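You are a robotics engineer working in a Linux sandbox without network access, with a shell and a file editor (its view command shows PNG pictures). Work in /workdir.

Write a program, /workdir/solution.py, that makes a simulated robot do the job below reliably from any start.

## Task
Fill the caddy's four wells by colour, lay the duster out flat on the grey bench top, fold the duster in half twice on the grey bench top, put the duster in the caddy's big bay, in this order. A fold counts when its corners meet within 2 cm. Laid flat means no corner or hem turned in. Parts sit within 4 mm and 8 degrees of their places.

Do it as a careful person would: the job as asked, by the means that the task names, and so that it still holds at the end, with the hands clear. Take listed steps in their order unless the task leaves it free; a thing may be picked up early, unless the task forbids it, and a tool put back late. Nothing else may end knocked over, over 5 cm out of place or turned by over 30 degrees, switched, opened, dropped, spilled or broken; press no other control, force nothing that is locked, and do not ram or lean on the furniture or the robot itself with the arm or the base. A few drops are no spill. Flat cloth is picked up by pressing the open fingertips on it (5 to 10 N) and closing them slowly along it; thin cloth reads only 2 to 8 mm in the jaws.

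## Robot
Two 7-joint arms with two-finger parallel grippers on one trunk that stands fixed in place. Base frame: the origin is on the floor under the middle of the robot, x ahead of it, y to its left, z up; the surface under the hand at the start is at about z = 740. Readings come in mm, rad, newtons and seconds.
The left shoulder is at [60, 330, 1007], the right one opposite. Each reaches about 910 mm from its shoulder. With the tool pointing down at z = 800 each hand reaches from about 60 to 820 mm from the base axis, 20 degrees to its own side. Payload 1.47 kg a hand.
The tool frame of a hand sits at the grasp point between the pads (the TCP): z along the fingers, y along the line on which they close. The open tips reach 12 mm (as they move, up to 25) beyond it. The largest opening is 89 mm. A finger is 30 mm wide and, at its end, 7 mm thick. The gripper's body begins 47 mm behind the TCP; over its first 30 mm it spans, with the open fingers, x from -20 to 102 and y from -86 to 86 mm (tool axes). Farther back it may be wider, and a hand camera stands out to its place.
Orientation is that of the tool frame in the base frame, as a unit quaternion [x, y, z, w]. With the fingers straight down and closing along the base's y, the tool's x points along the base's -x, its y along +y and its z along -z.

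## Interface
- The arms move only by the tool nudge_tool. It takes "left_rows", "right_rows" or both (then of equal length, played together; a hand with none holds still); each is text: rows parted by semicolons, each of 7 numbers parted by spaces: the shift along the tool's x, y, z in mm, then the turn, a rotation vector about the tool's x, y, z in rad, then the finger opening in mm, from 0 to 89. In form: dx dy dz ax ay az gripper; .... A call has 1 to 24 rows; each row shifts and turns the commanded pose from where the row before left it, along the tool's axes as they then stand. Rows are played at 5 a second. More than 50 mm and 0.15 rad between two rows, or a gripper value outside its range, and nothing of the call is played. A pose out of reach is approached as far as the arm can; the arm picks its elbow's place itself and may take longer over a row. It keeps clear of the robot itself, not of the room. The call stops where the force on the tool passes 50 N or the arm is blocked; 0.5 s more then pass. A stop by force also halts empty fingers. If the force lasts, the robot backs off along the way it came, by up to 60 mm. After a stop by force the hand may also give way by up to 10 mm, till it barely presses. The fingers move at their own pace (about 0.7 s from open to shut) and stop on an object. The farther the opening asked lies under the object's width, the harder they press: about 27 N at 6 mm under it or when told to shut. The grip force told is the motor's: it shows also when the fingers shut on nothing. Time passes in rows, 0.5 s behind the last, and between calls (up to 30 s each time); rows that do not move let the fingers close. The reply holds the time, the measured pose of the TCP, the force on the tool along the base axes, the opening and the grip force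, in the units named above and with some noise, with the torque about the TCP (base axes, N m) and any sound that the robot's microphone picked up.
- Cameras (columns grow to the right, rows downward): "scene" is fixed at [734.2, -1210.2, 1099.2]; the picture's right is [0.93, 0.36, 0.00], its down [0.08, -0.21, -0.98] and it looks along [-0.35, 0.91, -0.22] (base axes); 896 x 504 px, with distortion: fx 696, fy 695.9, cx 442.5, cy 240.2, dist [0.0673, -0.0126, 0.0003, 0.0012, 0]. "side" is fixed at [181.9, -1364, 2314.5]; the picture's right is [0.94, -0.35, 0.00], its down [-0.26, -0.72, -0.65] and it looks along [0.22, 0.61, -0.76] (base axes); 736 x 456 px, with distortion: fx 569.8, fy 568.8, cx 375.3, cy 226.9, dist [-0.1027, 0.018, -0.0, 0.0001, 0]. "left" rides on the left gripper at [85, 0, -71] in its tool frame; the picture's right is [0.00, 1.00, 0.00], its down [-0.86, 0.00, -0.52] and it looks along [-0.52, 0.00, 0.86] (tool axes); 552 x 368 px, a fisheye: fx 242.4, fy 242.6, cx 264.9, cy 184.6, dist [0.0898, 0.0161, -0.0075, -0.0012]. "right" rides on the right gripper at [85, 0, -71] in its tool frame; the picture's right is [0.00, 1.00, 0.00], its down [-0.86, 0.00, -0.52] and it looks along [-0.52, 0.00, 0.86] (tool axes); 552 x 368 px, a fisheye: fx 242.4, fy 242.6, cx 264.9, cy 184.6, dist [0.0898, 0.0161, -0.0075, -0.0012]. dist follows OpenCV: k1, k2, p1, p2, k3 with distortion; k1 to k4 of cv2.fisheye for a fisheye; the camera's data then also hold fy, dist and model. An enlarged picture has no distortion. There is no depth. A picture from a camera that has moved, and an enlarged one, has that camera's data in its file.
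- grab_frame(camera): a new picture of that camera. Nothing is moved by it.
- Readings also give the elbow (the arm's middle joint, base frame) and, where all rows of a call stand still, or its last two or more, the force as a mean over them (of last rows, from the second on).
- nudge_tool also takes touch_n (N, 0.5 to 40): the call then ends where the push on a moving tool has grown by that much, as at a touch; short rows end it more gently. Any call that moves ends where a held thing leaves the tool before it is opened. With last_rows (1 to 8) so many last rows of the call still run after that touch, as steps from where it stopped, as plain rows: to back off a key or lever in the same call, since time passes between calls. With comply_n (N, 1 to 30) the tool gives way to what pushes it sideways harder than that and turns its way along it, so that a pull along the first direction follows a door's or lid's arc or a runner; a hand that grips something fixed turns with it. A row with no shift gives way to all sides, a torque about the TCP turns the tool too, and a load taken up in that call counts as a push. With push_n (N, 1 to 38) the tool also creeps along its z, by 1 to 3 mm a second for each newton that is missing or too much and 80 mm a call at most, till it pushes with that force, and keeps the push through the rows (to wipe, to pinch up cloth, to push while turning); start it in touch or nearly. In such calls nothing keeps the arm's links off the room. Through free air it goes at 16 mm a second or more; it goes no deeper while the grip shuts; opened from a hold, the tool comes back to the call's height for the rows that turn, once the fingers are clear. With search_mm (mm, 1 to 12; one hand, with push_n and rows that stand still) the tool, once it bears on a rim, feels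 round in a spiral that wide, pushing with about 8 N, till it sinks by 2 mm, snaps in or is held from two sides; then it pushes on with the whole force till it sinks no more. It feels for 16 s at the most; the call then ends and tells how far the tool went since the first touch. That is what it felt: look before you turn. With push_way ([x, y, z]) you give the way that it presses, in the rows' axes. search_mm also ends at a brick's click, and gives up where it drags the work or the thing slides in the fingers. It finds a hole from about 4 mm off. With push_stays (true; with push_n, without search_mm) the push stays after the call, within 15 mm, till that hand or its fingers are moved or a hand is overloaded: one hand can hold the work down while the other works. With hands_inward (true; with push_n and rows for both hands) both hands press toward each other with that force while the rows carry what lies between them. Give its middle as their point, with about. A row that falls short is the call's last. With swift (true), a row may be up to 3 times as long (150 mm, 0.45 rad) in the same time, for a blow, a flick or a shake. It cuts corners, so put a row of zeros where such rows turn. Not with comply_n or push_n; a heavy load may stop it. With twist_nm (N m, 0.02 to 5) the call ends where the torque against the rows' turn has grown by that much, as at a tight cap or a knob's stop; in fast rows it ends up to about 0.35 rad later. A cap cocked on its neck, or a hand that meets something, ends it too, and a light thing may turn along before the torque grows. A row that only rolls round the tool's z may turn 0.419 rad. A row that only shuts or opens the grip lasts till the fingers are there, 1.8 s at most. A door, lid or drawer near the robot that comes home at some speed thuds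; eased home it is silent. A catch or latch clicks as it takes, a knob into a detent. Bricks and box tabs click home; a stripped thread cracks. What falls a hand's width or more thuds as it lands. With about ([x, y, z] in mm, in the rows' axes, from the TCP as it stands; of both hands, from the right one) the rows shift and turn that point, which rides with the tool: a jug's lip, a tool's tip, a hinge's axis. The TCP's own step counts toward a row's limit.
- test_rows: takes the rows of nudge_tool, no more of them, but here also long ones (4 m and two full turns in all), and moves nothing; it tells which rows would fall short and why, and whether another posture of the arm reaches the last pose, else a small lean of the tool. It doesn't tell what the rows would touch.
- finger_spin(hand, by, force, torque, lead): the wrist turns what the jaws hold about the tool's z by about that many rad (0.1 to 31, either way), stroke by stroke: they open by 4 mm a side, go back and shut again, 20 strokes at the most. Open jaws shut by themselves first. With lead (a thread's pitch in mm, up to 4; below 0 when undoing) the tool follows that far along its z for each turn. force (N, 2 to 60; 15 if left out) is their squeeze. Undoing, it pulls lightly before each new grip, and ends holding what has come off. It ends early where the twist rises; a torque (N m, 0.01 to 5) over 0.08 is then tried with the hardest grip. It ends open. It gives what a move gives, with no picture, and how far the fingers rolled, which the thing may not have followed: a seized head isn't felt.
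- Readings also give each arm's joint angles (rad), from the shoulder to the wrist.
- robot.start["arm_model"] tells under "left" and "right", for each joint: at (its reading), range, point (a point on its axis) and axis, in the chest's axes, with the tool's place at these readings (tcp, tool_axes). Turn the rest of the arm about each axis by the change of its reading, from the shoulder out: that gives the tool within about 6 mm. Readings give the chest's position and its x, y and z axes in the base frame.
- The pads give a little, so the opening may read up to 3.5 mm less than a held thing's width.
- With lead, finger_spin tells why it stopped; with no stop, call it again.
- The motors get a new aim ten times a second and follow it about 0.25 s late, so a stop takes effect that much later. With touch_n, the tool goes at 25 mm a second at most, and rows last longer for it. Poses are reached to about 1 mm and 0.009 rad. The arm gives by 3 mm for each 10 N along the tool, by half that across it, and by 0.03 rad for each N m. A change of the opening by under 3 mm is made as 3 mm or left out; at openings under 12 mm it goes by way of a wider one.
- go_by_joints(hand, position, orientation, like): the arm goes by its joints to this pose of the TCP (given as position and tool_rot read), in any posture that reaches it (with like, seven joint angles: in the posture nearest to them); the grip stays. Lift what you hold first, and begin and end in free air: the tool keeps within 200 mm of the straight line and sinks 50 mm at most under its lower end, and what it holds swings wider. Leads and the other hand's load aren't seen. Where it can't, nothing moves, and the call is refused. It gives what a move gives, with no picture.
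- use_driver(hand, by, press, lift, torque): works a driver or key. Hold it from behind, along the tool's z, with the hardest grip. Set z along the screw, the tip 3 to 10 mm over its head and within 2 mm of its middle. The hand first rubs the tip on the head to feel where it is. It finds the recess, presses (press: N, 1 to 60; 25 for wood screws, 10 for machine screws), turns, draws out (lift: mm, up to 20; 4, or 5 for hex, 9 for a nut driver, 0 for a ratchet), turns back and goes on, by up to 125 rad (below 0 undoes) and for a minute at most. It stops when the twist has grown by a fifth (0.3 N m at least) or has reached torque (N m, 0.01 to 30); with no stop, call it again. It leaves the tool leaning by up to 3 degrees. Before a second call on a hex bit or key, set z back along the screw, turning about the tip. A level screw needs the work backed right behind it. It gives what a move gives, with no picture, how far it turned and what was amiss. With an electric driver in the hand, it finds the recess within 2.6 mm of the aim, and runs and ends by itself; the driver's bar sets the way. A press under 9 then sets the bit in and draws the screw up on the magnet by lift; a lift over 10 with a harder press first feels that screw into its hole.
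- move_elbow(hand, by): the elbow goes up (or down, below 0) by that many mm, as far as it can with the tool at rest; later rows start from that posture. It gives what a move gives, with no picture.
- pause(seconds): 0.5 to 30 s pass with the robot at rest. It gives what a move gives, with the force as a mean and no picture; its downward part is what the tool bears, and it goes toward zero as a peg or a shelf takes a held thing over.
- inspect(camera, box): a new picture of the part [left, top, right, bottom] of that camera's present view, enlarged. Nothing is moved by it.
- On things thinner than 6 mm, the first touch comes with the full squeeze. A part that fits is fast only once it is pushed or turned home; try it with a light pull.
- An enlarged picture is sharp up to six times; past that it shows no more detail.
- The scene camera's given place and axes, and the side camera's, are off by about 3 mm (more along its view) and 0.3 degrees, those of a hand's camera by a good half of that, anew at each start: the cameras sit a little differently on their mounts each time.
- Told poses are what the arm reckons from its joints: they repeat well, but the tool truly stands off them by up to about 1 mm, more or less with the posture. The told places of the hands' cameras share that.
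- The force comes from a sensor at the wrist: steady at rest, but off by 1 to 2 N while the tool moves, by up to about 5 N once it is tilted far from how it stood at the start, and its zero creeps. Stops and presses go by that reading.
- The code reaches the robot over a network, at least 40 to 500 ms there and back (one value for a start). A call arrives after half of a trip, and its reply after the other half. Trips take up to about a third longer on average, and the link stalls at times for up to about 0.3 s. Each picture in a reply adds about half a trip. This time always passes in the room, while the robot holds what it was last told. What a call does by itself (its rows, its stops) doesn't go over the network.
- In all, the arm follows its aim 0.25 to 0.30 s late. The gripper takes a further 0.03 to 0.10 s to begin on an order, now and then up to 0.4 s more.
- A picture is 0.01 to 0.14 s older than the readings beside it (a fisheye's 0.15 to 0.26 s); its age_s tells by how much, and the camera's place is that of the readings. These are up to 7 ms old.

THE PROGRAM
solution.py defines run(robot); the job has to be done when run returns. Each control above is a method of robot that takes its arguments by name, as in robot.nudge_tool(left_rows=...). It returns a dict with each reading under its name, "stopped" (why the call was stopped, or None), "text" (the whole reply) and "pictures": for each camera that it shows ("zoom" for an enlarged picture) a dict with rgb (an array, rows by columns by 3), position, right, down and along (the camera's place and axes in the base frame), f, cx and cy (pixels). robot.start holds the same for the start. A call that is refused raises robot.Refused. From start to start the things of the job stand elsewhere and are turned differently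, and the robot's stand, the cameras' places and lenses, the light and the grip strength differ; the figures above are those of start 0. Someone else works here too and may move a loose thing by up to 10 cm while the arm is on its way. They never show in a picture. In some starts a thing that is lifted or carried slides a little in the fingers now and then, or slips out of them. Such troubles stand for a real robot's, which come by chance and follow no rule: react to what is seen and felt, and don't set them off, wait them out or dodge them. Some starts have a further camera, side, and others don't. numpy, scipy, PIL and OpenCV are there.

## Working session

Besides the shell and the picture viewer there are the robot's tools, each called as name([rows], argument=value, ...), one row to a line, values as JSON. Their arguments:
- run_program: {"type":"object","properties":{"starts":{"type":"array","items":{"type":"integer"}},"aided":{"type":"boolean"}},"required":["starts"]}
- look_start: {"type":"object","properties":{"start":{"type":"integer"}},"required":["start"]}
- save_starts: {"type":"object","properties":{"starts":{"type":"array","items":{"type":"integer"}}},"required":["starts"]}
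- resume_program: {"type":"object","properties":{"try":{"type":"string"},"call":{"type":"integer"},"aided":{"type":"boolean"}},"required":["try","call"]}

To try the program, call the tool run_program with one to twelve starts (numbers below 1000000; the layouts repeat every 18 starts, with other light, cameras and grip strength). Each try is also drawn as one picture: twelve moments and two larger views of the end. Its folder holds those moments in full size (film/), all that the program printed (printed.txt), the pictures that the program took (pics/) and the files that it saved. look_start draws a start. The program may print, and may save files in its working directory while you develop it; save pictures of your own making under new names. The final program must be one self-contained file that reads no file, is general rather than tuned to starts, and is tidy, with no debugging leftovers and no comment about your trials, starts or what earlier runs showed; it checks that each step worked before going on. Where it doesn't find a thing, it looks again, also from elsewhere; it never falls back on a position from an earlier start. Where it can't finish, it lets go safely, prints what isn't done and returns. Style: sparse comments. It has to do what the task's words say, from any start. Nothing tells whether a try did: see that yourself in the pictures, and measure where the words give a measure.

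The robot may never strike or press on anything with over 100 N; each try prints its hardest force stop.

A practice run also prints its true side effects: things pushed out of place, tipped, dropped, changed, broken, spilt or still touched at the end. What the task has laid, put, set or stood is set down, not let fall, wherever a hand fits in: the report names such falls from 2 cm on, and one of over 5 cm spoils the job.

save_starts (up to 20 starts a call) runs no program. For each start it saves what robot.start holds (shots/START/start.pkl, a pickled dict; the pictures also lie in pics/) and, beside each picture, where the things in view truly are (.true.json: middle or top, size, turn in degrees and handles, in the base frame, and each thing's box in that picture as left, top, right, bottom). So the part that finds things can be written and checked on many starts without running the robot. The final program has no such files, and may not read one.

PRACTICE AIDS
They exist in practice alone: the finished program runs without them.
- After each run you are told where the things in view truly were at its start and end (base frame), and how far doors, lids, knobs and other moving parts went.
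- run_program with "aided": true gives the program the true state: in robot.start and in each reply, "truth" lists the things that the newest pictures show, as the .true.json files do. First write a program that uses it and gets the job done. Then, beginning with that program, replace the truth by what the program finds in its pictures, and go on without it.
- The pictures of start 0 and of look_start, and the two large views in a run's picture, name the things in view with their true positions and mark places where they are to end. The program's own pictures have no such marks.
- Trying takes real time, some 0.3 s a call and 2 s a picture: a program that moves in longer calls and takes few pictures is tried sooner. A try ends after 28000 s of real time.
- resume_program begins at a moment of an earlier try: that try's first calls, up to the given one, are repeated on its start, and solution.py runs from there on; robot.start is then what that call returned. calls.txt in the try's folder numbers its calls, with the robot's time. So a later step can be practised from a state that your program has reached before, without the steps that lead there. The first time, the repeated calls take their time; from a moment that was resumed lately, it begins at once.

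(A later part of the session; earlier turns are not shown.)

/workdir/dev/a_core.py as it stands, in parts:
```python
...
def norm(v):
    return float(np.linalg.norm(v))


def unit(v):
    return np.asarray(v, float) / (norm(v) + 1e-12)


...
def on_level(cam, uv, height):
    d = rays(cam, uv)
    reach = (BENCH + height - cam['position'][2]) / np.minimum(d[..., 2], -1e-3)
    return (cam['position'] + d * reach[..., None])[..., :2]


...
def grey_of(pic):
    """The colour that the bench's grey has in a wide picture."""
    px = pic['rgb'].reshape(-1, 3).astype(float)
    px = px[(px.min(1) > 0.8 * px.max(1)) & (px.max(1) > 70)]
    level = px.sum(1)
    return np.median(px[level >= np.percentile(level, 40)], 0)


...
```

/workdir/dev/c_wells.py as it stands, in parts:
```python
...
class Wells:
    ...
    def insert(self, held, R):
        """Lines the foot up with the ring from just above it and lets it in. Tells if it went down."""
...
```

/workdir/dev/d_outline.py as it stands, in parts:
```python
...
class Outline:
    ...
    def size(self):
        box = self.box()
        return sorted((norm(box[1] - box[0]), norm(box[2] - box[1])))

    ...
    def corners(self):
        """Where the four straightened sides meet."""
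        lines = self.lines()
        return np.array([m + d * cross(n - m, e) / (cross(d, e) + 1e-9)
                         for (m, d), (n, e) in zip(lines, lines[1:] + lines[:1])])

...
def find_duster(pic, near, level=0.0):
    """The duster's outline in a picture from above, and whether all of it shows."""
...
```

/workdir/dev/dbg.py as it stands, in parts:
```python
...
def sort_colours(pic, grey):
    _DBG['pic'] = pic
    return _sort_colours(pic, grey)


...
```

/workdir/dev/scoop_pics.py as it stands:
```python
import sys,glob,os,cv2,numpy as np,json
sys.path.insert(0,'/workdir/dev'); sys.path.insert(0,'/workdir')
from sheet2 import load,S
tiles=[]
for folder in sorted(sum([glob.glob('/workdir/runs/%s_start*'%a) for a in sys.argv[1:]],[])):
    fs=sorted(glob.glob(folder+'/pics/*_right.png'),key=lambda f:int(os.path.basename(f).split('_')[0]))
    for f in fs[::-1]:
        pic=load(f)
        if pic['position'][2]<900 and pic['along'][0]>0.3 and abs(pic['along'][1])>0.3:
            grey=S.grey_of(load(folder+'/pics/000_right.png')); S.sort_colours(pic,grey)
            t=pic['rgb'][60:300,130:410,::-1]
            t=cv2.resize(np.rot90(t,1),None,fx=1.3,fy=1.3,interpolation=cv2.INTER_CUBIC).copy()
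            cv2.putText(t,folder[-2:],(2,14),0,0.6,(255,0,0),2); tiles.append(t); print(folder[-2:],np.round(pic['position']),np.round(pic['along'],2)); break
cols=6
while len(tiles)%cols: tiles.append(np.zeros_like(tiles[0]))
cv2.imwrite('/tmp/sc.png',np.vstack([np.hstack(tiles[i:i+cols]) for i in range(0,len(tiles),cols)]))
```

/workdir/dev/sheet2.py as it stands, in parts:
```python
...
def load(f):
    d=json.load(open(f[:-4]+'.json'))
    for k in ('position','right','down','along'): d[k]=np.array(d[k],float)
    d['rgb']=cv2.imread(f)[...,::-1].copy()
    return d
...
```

run_program(starts=[97,98,99,100,101,102,103,104,105,106,107,108], aided=false)

```text
start 97: the program ran to its end; ended at 589 s after 267 calls; force stops 0; side effects: none; picture: runs/065_start97/film.png
truly, at the start (base frame, mm): screen spray middle [628.0, 29.0, 800.0], turned 25.0 degrees; swab tube middle [576.0, -433.0, 789.0], turned 50.0 degrees; dust brush middle [552.0, -155.0, 790.0], turned -71.0 degrees; polish jar middle [645.0, -368.0, 768.0], turned -102.0 degrees; duster middle [699.0, 365.0, 761.0], its own corners [[726.0, 457.0, 741.0], [766.0, 386.0, 745.0], [592.0, 283.0, 741.0], [672.0, 417.0, 741.0]], 23% lying open; grey bench top top [835.0, 120.0, 740.0], turned -90.0 degrees; caddy's big bay top [688.0, -225.0, 744.0], turned -90.0 degrees; cleaning caddy middle [720.0, -225.0, 755.0], turned -90.0 degrees
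truly, at the end (base frame, mm): screen spray middle [816.0, -154.0, 804.0], turned -8.0 degrees; swab tube middle [816.0, -201.0, 793.0], turned 60.0 degrees; dust brush middle [817.0, -243.0, 794.0], turned -91.0 degrees; polish jar middle [817.0, -293.0, 772.0], turned -29.0 degrees; duster middle [676.0, -234.0, 749.0], its own corners [[609.0, -307.0, 752.0], [618.0, -309.0, 745.0], [611.0, -307.0, 747.0], [607.0, -307.0, 749.0]], 26% lying open; grey bench top top [835.0, 120.0, 740.0], turned -90.0 degrees; caddy's big bay top [688.0, -225.0, 744.0], turned -90.0 degrees

start 98: the program ran to its end; ended at 618 s after 286 calls; force stops 0; side effects: none; picture: runs/065_start98/film.png
truly, at the start (base frame, mm): screen spray middle [492.0, -357.0, 800.0], turned 153.0 degrees; swab tube middle [437.0, 70.0, 789.0], turned -46.0 degrees; dust brush middle [427.0, -100.0, 790.0], turned -77.0 degrees; polish jar middle [513.0, 111.0, 768.0], turned -4.0 degrees; duster middle [623.0, 407.0, 763.0], its own corners [[648.0, 505.0, 745.0], [681.0, 422.0, 743.0], [524.0, 328.0, 741.0], [613.0, 468.0, 742.0]], 23% lying open; grey bench top top [735.0, 170.0, 740.0], turned -90.0 degrees; caddy's big bay top [588.0, -175.0, 744.0], turned -90.0 degrees; cleaning caddy middle [620.0, -175.0, 755.0], turned -90.0 degrees
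truly, at the end (base frame, mm): screen spray middle [716.0, -104.0, 804.0], turned 157.0 degrees; swab tube middle [717.0, -151.0, 793.0], turned -93.0 degrees; dust brush middle [718.0, -193.0, 794.0], turned -107.0 degrees; polish jar middle [717.0, -243.0, 772.0], turned -49.0 degrees; duster middle [580.0, -185.0, 748.0], its own corners [[514.0, -255.0, 745.0], [512.0, -258.0, 749.0], [511.0, -259.0, 751.0], [522.0, -230.0, 750.0]], 27% lying open; grey bench top top [735.0, 170.0, 740.0], turned -90.0 degrees; caddy's big bay top [588.0, -175.0, 744.0], turned -90.0 degrees; new port board middle [518.0, -685.0, 757.0], turned -90.0 degrees; scrap tray middle [575.0, -548.0, 752.0], turned 0.0 degrees; spares board middle [575.0, -685.0, 748.0], turned -90.0 degrees; fresh battery middle [601.0, -685.0, 757.0], turned -90.0 degrees

start 99: the program ran to its end; ended at 762 s after 336 calls; force stops 0; side effects: none; picture: runs/065_start99/film.png
truly, at the start (base frame, mm): screen spray middle [447.0, -119.0, 800.0], turned 83.0 degrees; swab tube middle [594.0, -116.0, 789.0], turned 49.0 degrees; dust brush middle [509.0, -175.0, 790.0], turned -83.0 degrees; polish jar middle [435.0, -305.0, 768.0], turned 42.0 degrees; duster middle [614.0, 326.0, 761.0], its own corners [[638.0, 425.0, 741.0], [677.0, 342.0, 750.0], [513.0, 245.0, 741.0], [598.0, 388.0, 741.0]], 24% lying open; grey bench top top [735.0, 20.0, 740.0], turned -90.0 degrees; caddy's big bay top [588.0, -325.0, 744.0], turned -90.0 degrees; cleaning caddy middle [620.0, -325.0, 755.0], turned -90.0 degrees
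truly, at the end (base frame, mm): screen spray middle [717.0, -254.0, 804.0], turned 55.0 degrees; swab tube middle [716.0, -301.0, 793.0], turned 28.0 degrees; dust brush middle [717.0, -341.0, 794.0], turned -162.0 degrees; polish jar middle [717.0, -393.0, 772.0], turned 29.0 degrees; duster middle [575.0, -335.0, 749.0], its own corners [[505.0, -408.0, 749.0], [507.0, -402.0, 747.0], [509.0, -401.0, 745.0], [519.0, -393.0, 760.0]], 26% lying open; grey bench top top [735.0, 20.0, 740.0], turned -90.0 degrees; caddy's big bay top [588.0, -325.0, 744.0], turned -90.0 degrees; scrap tray middle [575.0, -698.0, 752.0], turned 0.0 degrees

start 100: the program ran to its end; ended at 1232 s after 562 calls; force stops 0; side effects: none; picture: runs/065_start100/film.png
truly, at the start (base frame, mm): screen spray middle [465.0, -185.0, 800.0], turned 169.0 degrees; swab tube middle [502.0, -354.0, 789.0], turned -119.0 degrees; dust brush middle [549.0, -124.0, 790.0], turned -59.0 degrees; polish jar middle [514.0, -554.0, 768.0], turned -10.0 degrees; duster middle [594.0, 250.0, 761.0], its own corners [[607.0, 351.0, 741.0], [644.0, 279.0, 748.0], [522.0, 130.0, 741.0], [567.0, 310.0, 741.0]], 25% lying open; grey bench top top [785.0, -30.0, 740.0], turned -90.0 degrees; caddy's big bay top [638.0, -375.0, 744.0], turned -90.0 degrees
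truly, at the end (base frame, mm): screen spray middle [768.0, -303.0, 804.0], turned 149.0 degrees; swab tube middle [768.0, -351.0, 793.0], turned -116.0 degrees; dust brush middle [768.0, -392.0, 794.0], turned -25.0 degrees; polish jar middle [768.0, -443.0, 772.0], turned 16.0 degrees; duster middle [621.0, -382.0, 749.0], its own corners [[557.0, -449.0, 745.0], [555.0, -445.0, 746.0], [556.0, -463.0, 745.0], [551.0, -452.0, 753.0]], 27% lying open; grey bench top top [785.0, -30.0, 740.0], turned -90.0 degrees; caddy's big bay top [638.0, -375.0, 744.0], turned -90.0 degrees

start 101: the program ran to its end; ended at 1280 s after 523 calls; force stops 0; side effects: none; picture: runs/065_start101/film.png
truly, at the start (base frame, mm): screen spray middle [486.0, -485.0, 800.0], turned -165.0 degrees; swab tube middle [643.0, -188.0, 789.0], turned 140.0 degrees; dust brush middle [526.0, -213.0, 790.0], turned -86.0 degrees; polish jar middle [479.0, -413.0, 768.0], turned 139.0 degrees; duster middle [584.0, 215.0, 759.0], its own corners [[616.0, 315.0, 741.0], [649.0, 229.0, 750.0], [478.0, 126.0, 741.0], [556.0, 257.0, 741.0]], 23% lying open; grey bench top top [785.0, -30.0, 740.0], turned -90.0 degrees; caddy's big bay top [638.0, -375.0, 744.0], turned -90.0 degrees
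truly, at the end (base frame, mm): screen spray middle [766.0, -304.0, 804.0], turned -145.0 degrees; swab tube middle [767.0, -353.0, 793.0], turned 126.0 degrees; dust brush middle [767.0, -392.0, 794.0], turned -101.0 degrees; polish jar middle [767.0, -443.0, 772.0], turned -170.0 degrees; duster middle [626.0, -388.0, 748.0], its own corners [[553.0, -453.0, 747.0], [556.0, -456.0, 745.0], [560.0, -458.0, 753.0], [556.0, -455.0, 749.0]], 26% lying open; grey bench top top [785.0, -30.0, 740.0], turned -90.0 degrees; caddy's big bay top [638.0, -375.0, 744.0], turned -90.0 degrees

start 102: the program ran to its end; ended at 937 s after 396 calls; force stops 0; side effects: none; picture: runs/065_start102/film.png
truly, at the start (base frame, mm): screen spray middle [345.0, -435.0, 800.0], turned 48.0 degrees; swab tube middle [496.0, -212.0, 789.0], turned 26.0 degrees; dust brush middle [439.0, -211.0, 790.0], turned -104.0 degrees; polish jar middle [330.0, -308.0, 768.0], turned -120.0 degrees; duster middle [422.0, 200.0, 760.0], its own corners [[383.0, 289.0, 742.0], [459.0, 245.0, 747.0], [390.0, 74.0, 741.0], [375.0, 252.0, 750.0]], 25% lying open; grey bench top top [635.0, -30.0, 740.0], turned -90.0 degrees; caddy's big bay top [489.0, -375.0, 744.0], turned -90.0 degrees; cleaning caddy middle [520.0, -375.0, 755.0], turned -90.0 degrees
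truly, at the end (base frame, mm): screen spray middle [616.0, -303.0, 804.0], turned 157.0 degrees; swab tube middle [617.0, -352.0, 793.0], turned 10.0 degrees; dust brush middle [618.0, -392.0, 794.0], turned -111.0 degrees; polish jar middle [617.0, -443.0, 772.0], turned -76.0 degrees; duster middle [476.0, -387.0, 749.0], its own corners [[405.0, -458.0, 753.0], [403.0, -444.0, 745.0], [404.0, -451.0, 749.0], [408.0, -463.0, 749.0]], 26% lying open; grey bench top top [635.0, -30.0, 740.0], turned -90.0 degrees; caddy's big bay top [489.0, -375.0, 744.0], turned -90.0 degrees; scrap tray middle [475.0, -748.0, 752.0], turned 0.0 degrees; cleaning caddy middle [520.0, -375.0, 755.0], turned -90.0 degrees

start 103: the program ran to its end; ended at 492 s after 216 calls; force stops 0; side effects: none; picture: runs/065_start103/film.png
truly, at the start (base frame, mm): screen spray middle [589.0, -520.0, 800.0], turned 28.0 degrees; swab tube middle [632.0, -117.0, 789.0], turned -12.0 degrees; dust brush middle [565.0, -237.0, 790.0], turned -67.0 degrees; polish jar middle [535.0, -336.0, 768.0], turned -91.0 degrees; duster middle [706.0, 189.0, 761.0], its own corners [[664.0, 274.0, 741.0], [744.0, 245.0, 750.0], [690.0, 51.0, 741.0], [653.0, 231.0, 741.0]], 25% lying open; grey bench top top [835.0, -30.0, 740.0], turned -90.0 degrees; caddy's big bay top [688.0, -375.0, 744.0], turned -90.0 degrees; cleaning caddy middle [720.0, -375.0, 755.0], turned -90.0 degrees
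truly, at the end (base frame, mm): screen spray middle [817.0, -303.0, 804.0], turned 48.0 degrees; swab tube middle [817.0, -351.0, 793.0], turned -33.0 degrees; dust brush middle [817.0, -393.0, 794.0], turned -17.0 degrees; polish jar middle [818.0, -442.0, 772.0], turned -90.0 degrees; duster middle [675.0, -384.0, 748.0], its own corners [[607.0, -454.0, 756.0], [607.0, -453.0, 745.0], [608.0, -456.0, 746.0], [606.0, -456.0, 748.0]], 26% lying open; grey bench top top [835.0, -30.0, 740.0], turned -90.0 degrees; caddy's big bay top [688.0, -375.0, 744.0], turned -90.0 degrees

start 104: the program ran to its end; ended at 604 s after 267 calls; force stops 0; side effects: none; picture: runs/065_start104/film.png
truly, at the start (base frame, mm): screen spray middle [461.0, -358.0, 800.0], turned 159.0 degrees; swab tube middle [481.0, -300.0, 789.0], turned 145.0 degrees; dust brush middle [489.0, 8.0, 790.0], turned -80.0 degrees; polish jar middle [714.0, 117.0, 768.0], turned -31.0 degrees; duster middle [623.0, 455.0, 759.0], its own corners [[649.0, 542.0, 741.0], [689.0, 471.0, 750.0], [518.0, 374.0, 741.0], [599.0, 517.0, 741.0]], 24% lying open; grey bench top top [785.0, 170.0, 740.0], turned -90.0 degrees; caddy's big bay top [638.0, -175.0, 744.0], turned -90.0 degrees
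truly, at the end (base frame, mm): screen spray middle [768.0, -103.0, 804.0], turned 164.0 degrees; swab tube middle [768.0, -151.0, 793.0], turned -119.0 degrees; dust brush middle [768.0, -191.0, 794.0], turned -119.0 degrees; polish jar middle [768.0, -242.0, 772.0], turned -65.0 degrees; duster middle [625.0, -188.0, 748.0], its own corners [[558.0, -260.0, 746.0], [555.0, -258.0, 749.0], [554.0, -252.0, 758.0], [557.0, -257.0, 745.0]], 27% lying open; grey bench top top [785.0, 170.0, 740.0], turned -90.0 degrees; caddy's big bay top [639.0, -175.0, 744.0], turned -90.0 degrees; new port board middle [568.0, -685.0, 757.0], turned -90.0 degrees; scrap tray middle [625.0, -548.0, 752.0], turned 0.0 degrees

start 105: the program ran to its end; ended at 890 s after 360 calls; force stops 0; side effects: none; picture: runs/065_start105/film.png
truly, at the start (base frame, mm): screen spray middle [488.0, -540.0, 800.0], turned 26.0 degrees; swab tube middle [562.0, -181.0, 789.0], turned -115.0 degrees; dust brush middle [593.0, -109.0, 790.0], turned -73.0 degrees; polish jar middle [537.0, -101.0, 768.0], turned 7.0 degrees; duster middle [681.0, 301.0, 763.0], its own corners [[687.0, 413.0, 745.0], [737.0, 333.0, 745.0], [617.0, 189.0, 741.0], [641.0, 355.0, 741.0]], 25% lying open; grey bench top top [785.0, 20.0, 740.0], turned -90.0 degrees; caddy's big bay top [639.0, -325.0, 744.0], turned -90.0 degrees; cleaning caddy middle [670.0, -325.0, 755.0], turned -90.0 degrees; scrap tray middle [625.0, -698.0, 752.0], turned 0.0 degrees
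truly, at the end (base frame, mm): screen spray middle [767.0, -252.0, 804.0], turned 53.0 degrees; swab tube middle [767.0, -300.0, 793.0], turned -131.0 degrees; dust brush middle [768.0, -343.0, 794.0], turned -117.0 degrees; polish jar middle [767.0, -391.0, 772.0], turned 32.0 degrees; duster middle [635.0, -338.0, 749.0], its own corners [[562.0, -414.0, 748.0], [574.0, -409.0, 749.0], [574.0, -408.0, 745.0], [568.0, -414.0, 754.0]], 26% lying open; grey bench top top [785.0, 20.0, 740.0], turned -90.0 degrees; caddy's big bay top [639.0, -325.0, 744.0], turned -90.0 degrees

start 106: the program ran to its end; ended at 550 s after 274 calls; force stops 0; side effects: none; picture: runs/065_start106/film.png
truly, at the start (base frame, mm): screen spray middle [348.0, -315.0, 800.0], turned 95.0 degrees; swab tube middle [496.0, -69.0, 789.0], turned 11.0 degrees; dust brush middle [363.0, -176.0, 790.0], turned -58.0 degrees; polish jar middle [427.0, -51.0, 768.0], turned -177.0 degrees; duster middle [421.0, 231.0, 761.0], its own corners [[440.0, 339.0, 750.0], [478.0, 246.0, 743.0], [315.0, 158.0, 741.0], [378.0, 278.0, 741.0]], 21% lying open; grey bench top top [635.0, 20.0, 740.0], turned -90.0 degrees; caddy's big bay top [488.0, -325.0, 744.0], turned -90.0 degrees; cleaning caddy middle [520.0, -325.0, 755.0], turned -90.0 degrees
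truly, at the end (base frame, mm): screen spray middle [617.0, -252.0, 804.0], turned 3.0 degrees; swab tube middle [617.0, -301.0, 793.0], turned -20.0 degrees; dust brush middle [617.0, -342.0, 794.0], turned -164.0 degrees; polish jar middle [618.0, -393.0, 772.0], turned 176.0 degrees; duster middle [479.0, -336.0, 748.0], its own corners [[413.0, -405.0, 754.0], [426.0, -393.0, 745.0], [409.0, -405.0, 745.0], [410.0, -405.0, 752.0]], 26% lying open; grey bench top top [635.0, 20.0, 740.0], turned -90.0 degrees; caddy's big bay top [488.0, -325.0, 744.0], turned -90.0 degrees; scrap tray middle [475.0, -698.0, 752.0], turned 0.0 degrees; new port board middle [418.0, -835.0, 757.0], turned -90.0 degrees; cleaning caddy middle [520.0, -325.0, 755.0], turned -90.0 degrees

start 107: the program ran to its end; ended at 1067 s after 444 calls; force stops 0; side effects: none; picture: runs/065_start107/film.png
truly, at the start (base frame, mm): screen spray middle [500.0, -417.0, 800.0], turned -86.0 degrees; swab tube middle [454.0, -198.0, 789.0], turned 37.0 degrees; dust brush middle [428.0, -71.0, 790.0], turned -52.0 degrees; polish jar middle [522.0, 6.0, 768.0], turned -8.0 degrees; duster middle [565.0, 372.0, 761.0], its own corners [[534.0, 457.0, 742.0], [608.0, 423.0, 745.0], [517.0, 247.0, 741.0], [519.0, 424.0, 742.0]], 25% lying open; grey bench top top [735.0, 70.0, 740.0], turned -90.0 degrees; caddy's big bay top [588.0, -275.0, 744.0], turned -90.0 degrees; cleaning caddy middle [620.0, -275.0, 755.0], turned -90.0 degrees
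truly, at the end (base frame, mm): screen spray middle [718.0, -203.0, 804.0], turned -76.0 degrees; swab tube middle [718.0, -251.0, 793.0], turned 18.0 degrees; dust brush middle [717.0, -292.0, 794.0], turned -87.0 degrees; polish jar middle [718.0, -342.0, 772.0], turned -44.0 degrees; duster middle [576.0, -287.0, 749.0], its own corners [[506.0, -347.0, 749.0], [503.0, -359.0, 748.0], [504.0, -355.0, 753.0], [505.0, -349.0, 745.0]], 26% lying open; grey bench top top [735.0, 70.0, 740.0], turned -90.0 degrees; caddy's big bay top [588.0, -275.0, 744.0], turned -90.0 degrees; scrap tray middle [575.0, -648.0, 752.0], turned 0.0 degrees; new port board middle [518.0, -785.0, 757.0], turned -90.0 degrees

start 108: the program ran to its end; ended at 533 s after 253 calls; force stops 0; side effects: none; picture: runs/065_start108/film.png
truly, at the start (base frame, mm): screen spray middle [337.0, -456.0, 800.0], turned 122.0 degrees; swab tube middle [368.0, -121.0, 789.0], turned -180.0 degrees; dust brush middle [317.0, -123.0, 790.0], turned -99.0 degrees; polish jar middle [344.0, -540.0, 768.0], turned 64.0 degrees; duster middle [518.0, 184.0, 758.0], its own corners [[518.0, 269.0, 756.0], [561.0, 202.0, 741.0], [414.0, 86.0, 741.0], [501.0, 249.0, 751.0]], 25% lying open; grey bench top top [635.0, -30.0, 740.0], turned -90.0 degrees; caddy's big bay top [488.0, -375.0, 744.0], turned -90.0 degrees; cleaning caddy middle [520.0, -375.0, 755.0], turned -90.0 degrees
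truly, at the end (base frame, mm): screen spray middle [616.0, -303.0, 804.0], turned -134.0 degrees; swab tube middle [616.0, -350.0, 793.0], turned 146.0 degrees; dust brush middle [616.0, -393.0, 794.0], turned -99.0 degrees; polish jar middle [617.0, -442.0, 772.0], turned 11.0 degrees; duster middle [479.0, -387.0, 750.0], its own corners [[424.0, -458.0, 759.0], [415.0, -458.0, 748.0], [403.0, -457.0, 746.0], [407.0, -451.0, 745.0]], 25% lying open; grey bench top top [635.0, -30.0, 740.0], turned -90.0 degrees; caddy's big bay top [488.0, -375.0, 744.0], turned -90.0 degrees; scrap tray middle [475.0, -748.0, 752.0], turned 0.0 degrees; cleaning caddy middle [520.0, -375.0, 755.0], turned -90.0 degrees
```

```bash
cd /workdir; python3 - <<'E'
import numpy as np,itertools
C={97:[[609,-307,752],[618,-309,745],[611,-307,747],[607,-307,749]],
98:[[514,-255,745],[512,-258,749],[511,-259,751],[522,-230,750]],
99:[[505,-408,749],[507,-402,747],[509,-401,745],[519,-393,760]],
100:[[557,-449,745],[555,-445,746],[556,-463,745],[551,-452,753]],
101:[[553,-453,747],[556,-456,745],[560,-458,753],[556,-455,749]],
102:[[405,-458,753],[403,-444,745],[404,-451,749],[408,-463,749]],
103:[[607,-454,756],[607,-453,745],[608,-456,746],[606,-456,748]],
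104:[[558,-260,746],[555,-258,749],[554,-252,758],[557,-257,745]],
105:[[562,-414,748],[574,-409,749],[574,-408,745],[568,-414,754]],
106:[[413,-405,754],[426,-393,745],[409,-405,745],[410,-405,752]],
107:[[506,-347,749],[503,-359,748],[504,-355,753],[505,-349,745]],
108:[[424,-458,759],[415,-458,748],[403,-457,746],[407,-451,745]]}
for s,c in C.items():
    c=np.array(c,float); d=np.linalg.norm(c[:,None]-c,axis=2); e=np.linalg.norm(c[:,None,:2]-c[:,:2],axis=2)
    print(s,'3d %.1f  2d %.1f  from mean %.1f'%(d.max(),e.max(),np.linalg.norm(c-c.mean(0),axis=1).max()))
E
python3 dev/bay.py 065 | awk '{printf "%s | ", $0} NR%3==0 {print ""}'; python3 dev/scoop_pics.py 065 > /dev/null
```

```text
97 3d 11.9  2d 11.2  from mean 7.6
98 3d 31.0  2d 31.0  from mean 21.8
99 3d 23.3  2d 20.5  from mean 15.5
100 3d 18.1  2d 18.0  from mean 11.1
101 3d 10.5  2d 8.6  from mean 6.4
102 3d 20.0  2d 19.6  from mean 11.0
103 3d 11.0  2d 3.2  from mean 7.3
104 3d 15.0  2d 8.9  from mean 9.9
105 3d 13.7  2d 13.4  from mean 8.1
106 3d 21.2  2d 20.8  from mean 15.1
107 3d 12.4  2d 12.4  from mean 6.7
108 3d 24.7  2d 21.0  from mean 15.2
tart100 593 [648. 110.] 149.1 152.4 0.986 418 | tart100 603 [513.  12.] 150.5 154.9 0.971 472 | tart100 620 [ 622. -383.] 151.5 152.8 0.967 335 | 
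tart101 555 [633. 103.] 150.4 150.7 0.990 0 | tart101 563 [506.  11.] 150.2 151.7 0.987 94 | tart101 580 [ 628. -386.] 148.2 148.6 0.990 29 | 
tart102 244 [492.  35.] 149.5 155.0 0.970 875 | tart102 254 [357.  15.] 150.8 158.5 0.947 1608 | tart102 256 [358.  15.] 150.6 158.0 0.950 1561 | 
tart102 422 [497.  36.] 150.1 152.0 0.985 11 | tart102 431 [357.  15.] 151.1 152.7 0.989 398 | tart102 448 [ 481. -390.] 153.5 155.7 0.971 42 | 
tart103 229 [683. 130.] 148.9 150.4 0.982 0 | tart103 238 [554.  10.] 149.5 150.5 0.983 2 | tart103 256 [ 675. -381.] 147.6 149.8 0.972 22 | 
tart104 284 [628. 106.] 147.4 150.2 0.983 11 | tart104 293 [502.  61.] 148.1 148.8 0.984 200 | tart104 311 [ 627. -187.] 150.2 151.4 0.984 173 | 
tart105 377 [655. 104.] 153.2 153.7 0.982 110 | tart105 386 [521.  10.] 153.8 154.9 0.978 508 | tart105 393 [514.  10.] 153.6 155.2 0.979 580 | 
tart105 410 [ 638. -333.] 152.5 155.0 0.973 186 | tart106 289 [478.  25.] 149.3 149.7 0.982 0 | tart106 299 [347.  10.] 149.7 150.4 0.982 36 | 
tart106 316 [ 481. -333.] 150.0 150.7 0.986 9 | tart107 472 [591.  84.] 151.4 151.4 0.978 83 | tart107 481 [457.  12.] 150.5 152.8 0.991 247 | 
tart107 498 [ 577. -286.] 151.6 151.9 0.977 49 | tart108 265 [484.  22.] 150.2 152.1 0.968 504 | tart108 275 [356.   9.] 150.2 151.9 0.975 825 | 
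tart108 292 [ 480. -383.] 151.3 152.9 0.960 1138 | start97 284 [689. 119.] 150.8 151.1 0.985 0 | start97 293 [558.  14.] 149.5 153.2 0.986 0 | 
start97 310 [ 677. -228.] 151.4 152.4 0.977 0 | start98 298 [579.  80.] 149.1 149.9 0.981 585 | start98 308 [448.  63.] 151.0 152.0 0.971 1131 | 
start98 315 [455.  61.] 149.6 151.5 0.978 1206 | start98 333 [ 581. -186.] 153.0 153.0 0.964 461 | start99 356 [591.  79.] 149.1 150.1 0.977 344 | 
start99 366 [458.   8.] 149.6 151.5 0.988 445 | start99 383 [ 581. -336.] 151.9 153.5 0.978 335 | 
```

View /tmp/bay.png

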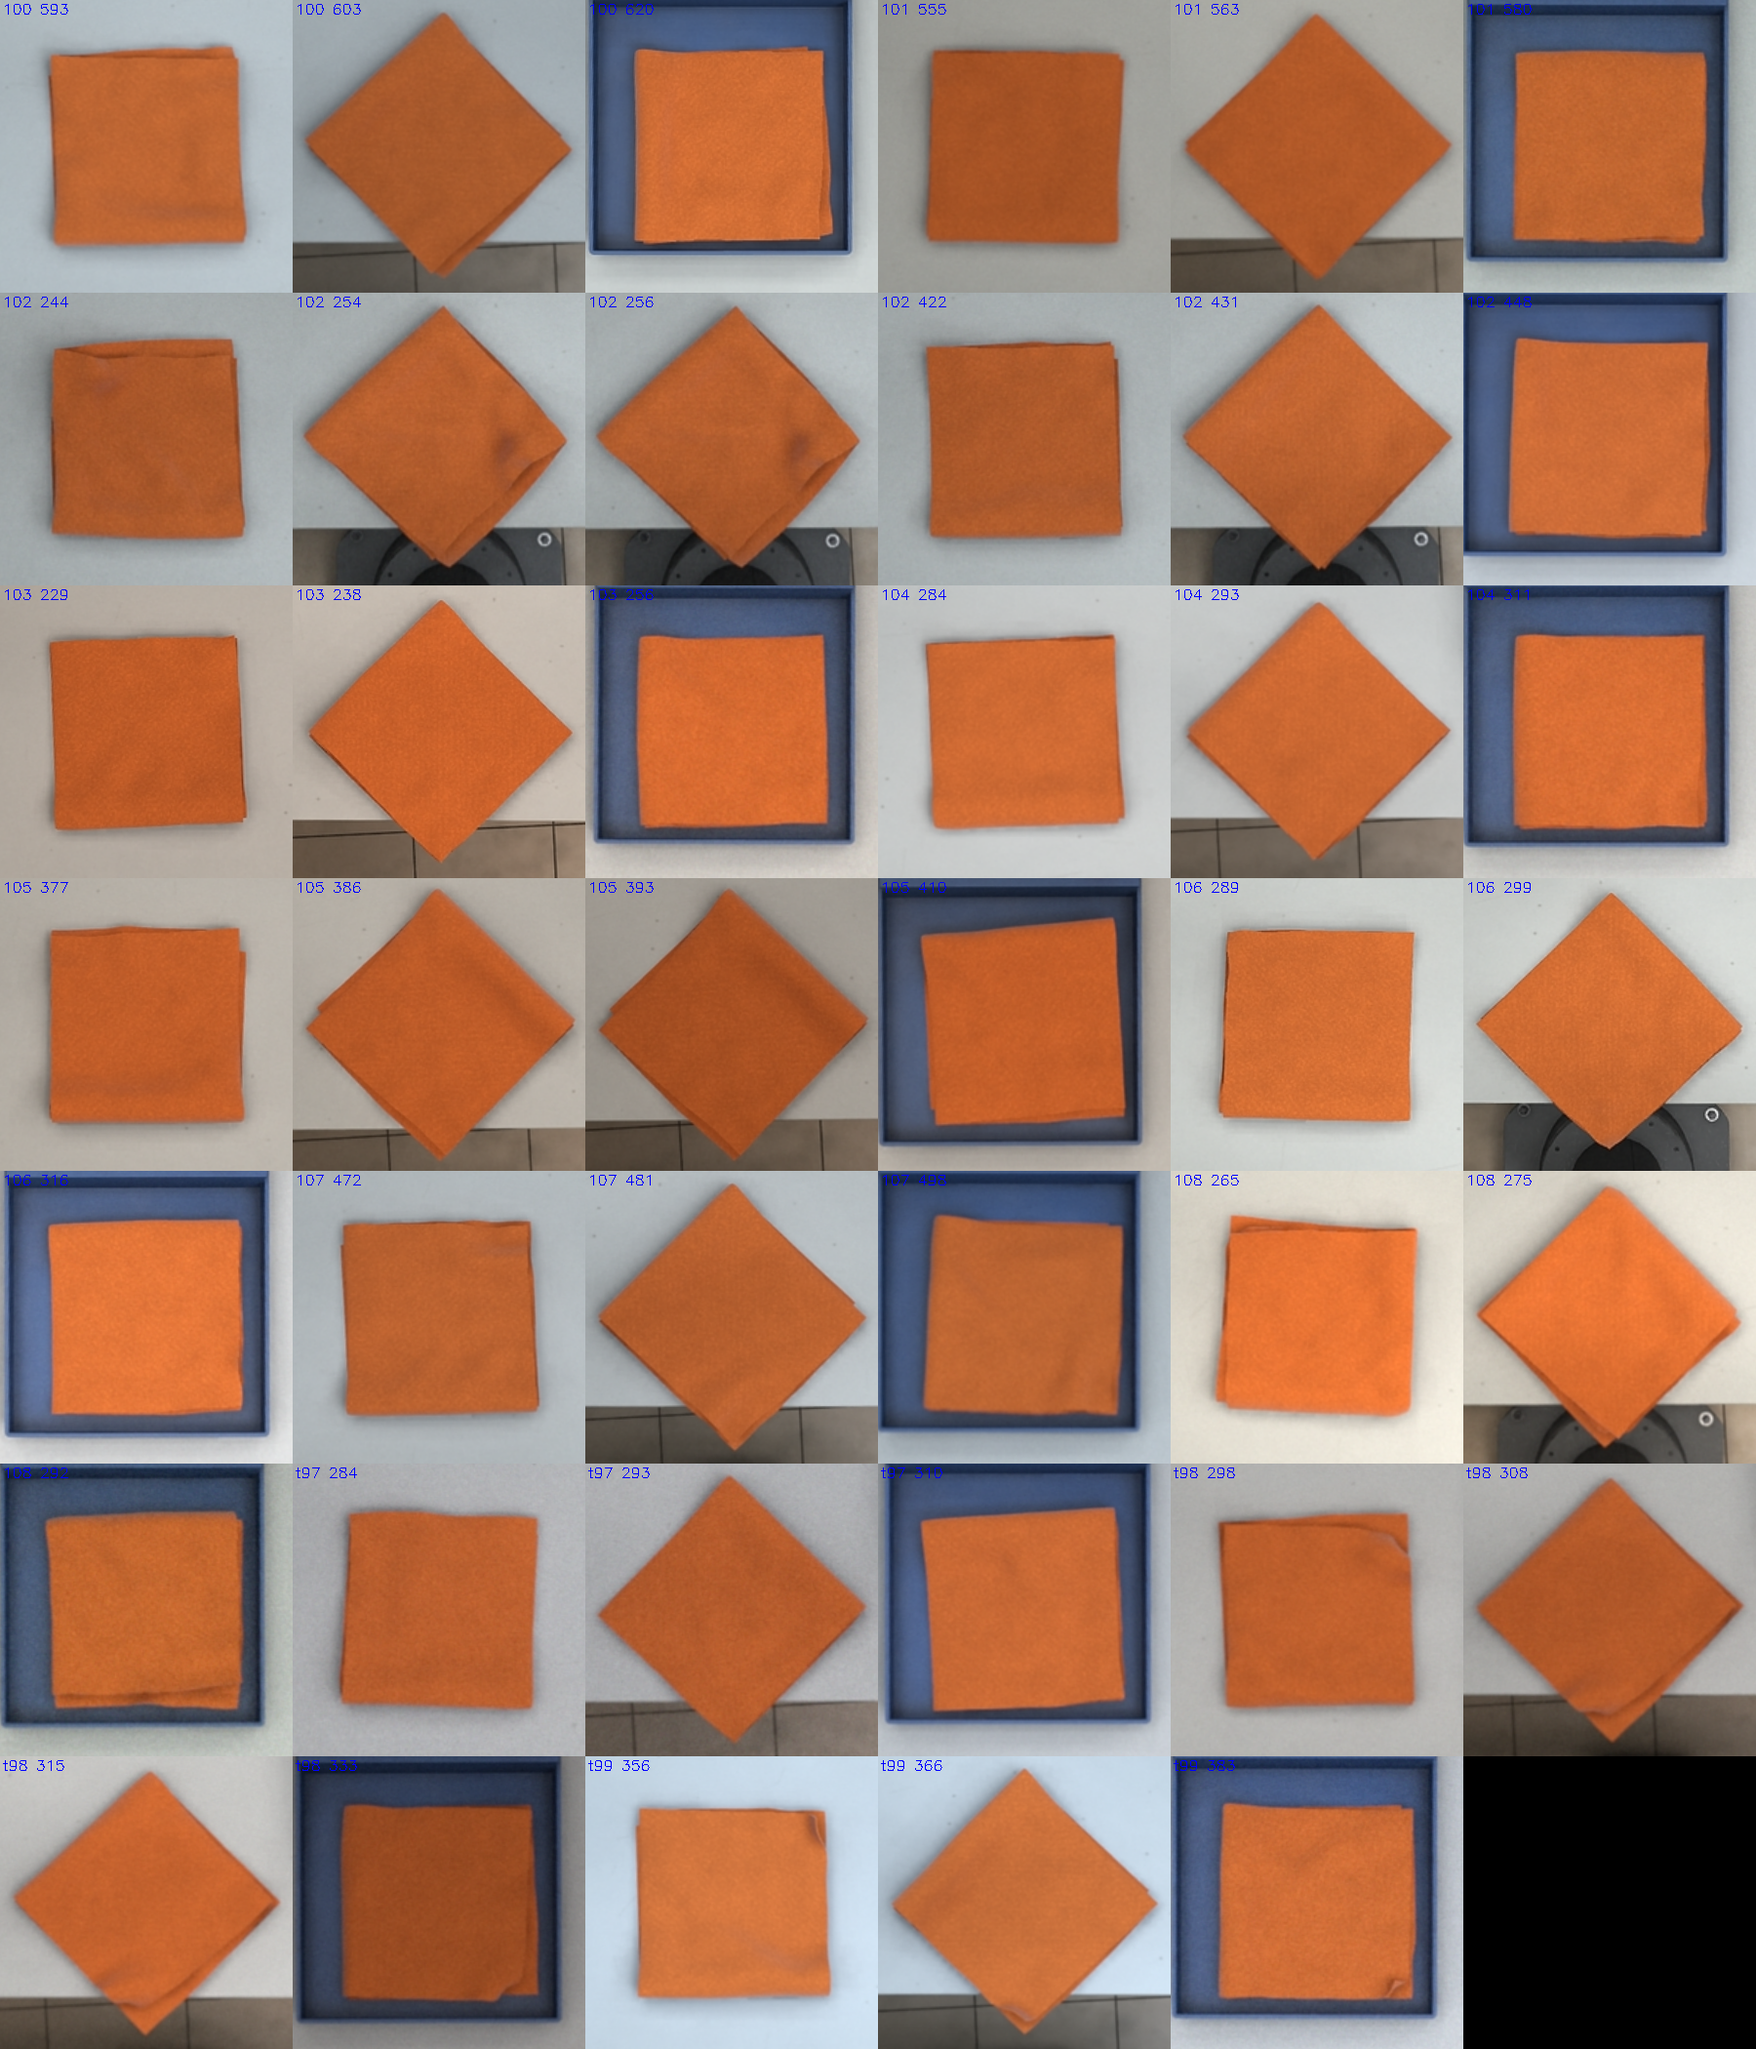

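View /tmp/sc.png

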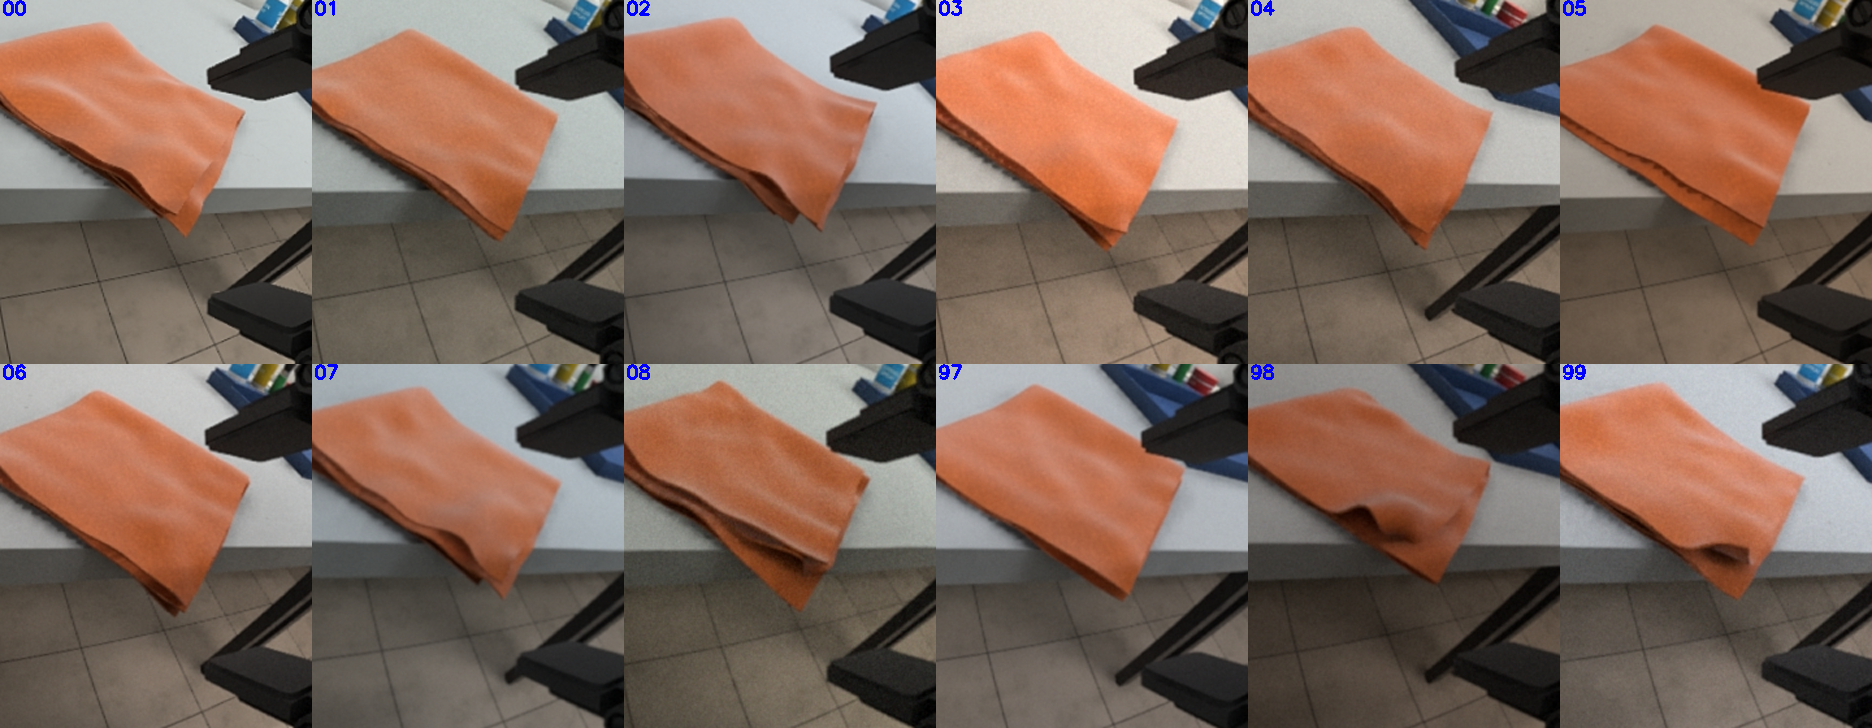

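```bash
cd /workdir; cat > dev/corner.py <<'E'
import sys,glob,os,cv2,numpy as np,json,pickle
sys.path.insert(0,'/workdir/dev'); sys.path.insert(0,'/workdir')
from sheet2 import load,S
out=[]
for folder in sorted(sum([glob.glob('/workdir/runs/%s_start*'%a) for a in sys.argv[2:]],[]),key=lambda f:int(f.split('start')[1])):
    grey=S.grey_of(load(folder+'/pics/000_left.png')); greyr=S.grey_of(load(folder+'/pics/000_right.png'))
    for f in sorted(glob.glob(folder+'/pics/*_zoom.png'),key=lambda f:int(os.path.basename(f).split('_')[0])):
        n=int(os.path.basename(f).split('_')[0])
        if n<190 or json.load(open(f[:-4]+'.json'))['position'][2]<740+390: continue
        pic=load(f); near=S.on_level(pic,np.array(pic['rgb'].shape[1::-1])/2,0); bay=near[1]<-150
        pic=S.sort_colours(pic,greyr if bay else grey)
        if not 0.02<pic['masks']['orange'].mean()<0.12: continue
        o,whole=S.find_duster(pic,near,3.5*bay)
        if o is None or not whole: continue
        short,long=o.size(); filled=o.share*9e4/short/long
        if filled>0.92 and 0.235<o.share<0.3:
            c=o.corners()
            diag=np.ptp(o.rim[:,0])>190
            stage='bay' if bay else 'edge' if diag else 'f2'
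            out.append(dict(start=int(folder.split('start')[1]),n=n,stage=stage,o=o,f=f))
pickle.dump(out,open(sys.argv[1],'wb'))
E
(python3 dev/corner.py /tmp/c1.pkl 063 064 & python3 dev/corner.py /tmp/c2.pkl 065; wait); cat > dev/corner2.py <<'E'
import sys,pickle,numpy as np,cv2
sys.path.insert(0,'/workdir/dev'); sys.path.insert(0,'/workdir')
from sheet2 import load,S
D=pickle.load(open('/tmp/c1.pkl','rb'))+pickle.load(open('/tmp/c2.pkl','rb'))
truth={75:'29 hid',76:9,77:14,78:13,80:12,81:8,82:16,83:9,84:9,86:9,87:9,88:'22 low',89:6,90:11,91:'?',92:15,93:13,94:15,95:11,96:'27 hid',97:12,98:'31 TOP',99:'23 TOP',100:18,101:10,102:20,103:11,104:15,105:14,106:'21 hid',107:12,108:'25 TOP'}
def feat(o,i):
    c=o.corners(); a,b=S.unit(c[i-1]-c[i]),S.unit(c[(i+1)%4]-c[i])
    d=o.plan.xy[o.creases]-c[i]; u,v=d@a,d@b
    r=np.hypot(u,v)
    return [int(2.25*np.sum((np.minimum(u,v)>k)&(r<R))) for k,R in ((0,35),(10,45),(13,50))]
last=None
for e in D:
    o=e['o']; c=o.corners()
    if e['stage']=='f2': F=[feat(o,(c@w).argmax()) for w in ((1,1),(1,-1))]
    else: F=feat(o,(c@{'bay':(-1,-1),'edge':(-1,0)}[e['stage']]).argmax())
    if e['start']!=last: print('\n%d (%s):'%(e['start'],truth[e['start']]),end=' '); last=e['start']
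    print(e['stage'],str(F).replace(', ',' '),end='  ')
E
python3 dev/corner2.py
```

```text
75 (29 hid): f2 [[0 0 0] [0 0 0]]  edge [60 0 0]  bay [0 0 0]  
76 (9): f2 [[0 0 0] [6 0 0]]  edge [4 0 0]  edge [20 0 0]  bay [11 0 0]  
77 (14): f2 [[0 0 0] [36 9 0]]  edge [65 27 2]  bay [83 78 22]  
78 (13): f2 [[11 0 0] [0 0 0]]  edge [81 0 0]  bay [67 0 0]  
80 (12): f2 [[9 0 0] [0 0 0]]  edge [42 0 0]  bay [0 0 0]  
81 (8): f2 [[60 0 0] [13 0 0]]  edge [67 76 0]  edge [40 54 0]  bay [38 9 0]  
82 (16): f2 [[2 0 0] [0 0 0]]  edge [94 0 0]  bay [78 27 18]  
83 (9): f2 [[0 0 0] [0 0 0]]  edge [33 0 0]  edge [56 0 0]  bay [0 0 0]  
84 (9): f2 [[0 0 0] [0 0 0]]  edge [24 2 2]  bay [38 0 0]  
86 (9): f2 [[0 2 2] [63 15 6]]  edge [9 0 0]  bay [18 0 0]  
87 (9): f2 [[4 0 0] [0 0 6]]  f2 [[24 0 0] [0 0 6]]  f2 [[0 0 0] [0 0 0]]  edge [0 0 0]  bay [0 0 0]  
88 (22 low): f2 [[0 0 0] [0 0 0]]  edge [31 0 0]  bay [51 2 2]  
89 (6): f2 [[0 0 0] [0 0 0]]  edge [81 0 0]  bay [2 0 0]  
90 (11): f2 [[0 0 0] [130 56 0]]  edge [128 99 0]  bay [164 94 63]  
91 (?): f2 [[40 49 58] [65 0 4]]  edge [47 60 54]  bay [13 27 24]  bay [27 38 33]  
92 (15): f2 [[2 0 0] [112 63 0]]  edge [72 58 45]  bay [108 90 27]  
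93 (13): f2 [[0 0 0] [72 0 0]]  edge [27 15 0]  bay [56 0 0]  
94 (15): f2 [[60 0 0] [310 130 60]]  edge [443 249 150]  bay [94 38 15]  
95 (11): f2 [[0 0 0] [0 0 0]]  edge [18 0 0]  bay [0 0 0]  
96 (27 hid): f2 [[0 0 0] [0 0 0]]  edge [2 0 0]  bay [4 0 0]  
97 (12): f2 [[0 0 0] [0 0 0]]  edge [0 0 0]  bay [0 0 0]  
98 (31 TOP): f2 [[42 0 0] [198 162 56]]  edge [373 391 288]  edge [393 371 270]  bay [121 148 54]  
99 (23 TOP): f2 [[0 0 0] [263 114 45]]  edge [351 162 81]  bay [261 150 92]  
100 (18): f2 [[0 0 0] [112 27 0]]  edge [141 110 18]  bay [74 29 0]  
101 (10): f2 [[0 0 0] [0 0 0]]  edge [56 0 0]  bay [24 0 0]  
102 (20): f2 [[78 74 45] [200 148 108]]  edge [189 171 135]  edge [186 168 135]  f2 [[0 0 0] [0 0 0]]  edge [85 0 0]  bay [9 0 0]  
103 (11): f2 [[0 0 0] [0 0 0]]  edge [0 0 0]  bay [0 0 0]  
104 (15): f2 [[0 0 0] [9 0 0]]  edge [27 0 0]  bay [72 0 0]  
105 (14): f2 [[33 0 0] [4 0 0]]  edge [130 45 0]  edge [130 36 0]  bay [63 0 0]  
106 (21 hid): f2 [[0 0 0] [0 0 0]]  edge [29 2 0]  bay [0 0 0]  
107 (12): f2 [[0 0 0] [56 74 67]]  edge [135 0 0]  bay [33 2 2]  
108 (25 TOP): f2 [[229 83 6] [0 0 0]]  edge [229 182 72]  bay [283 202 123]  
```

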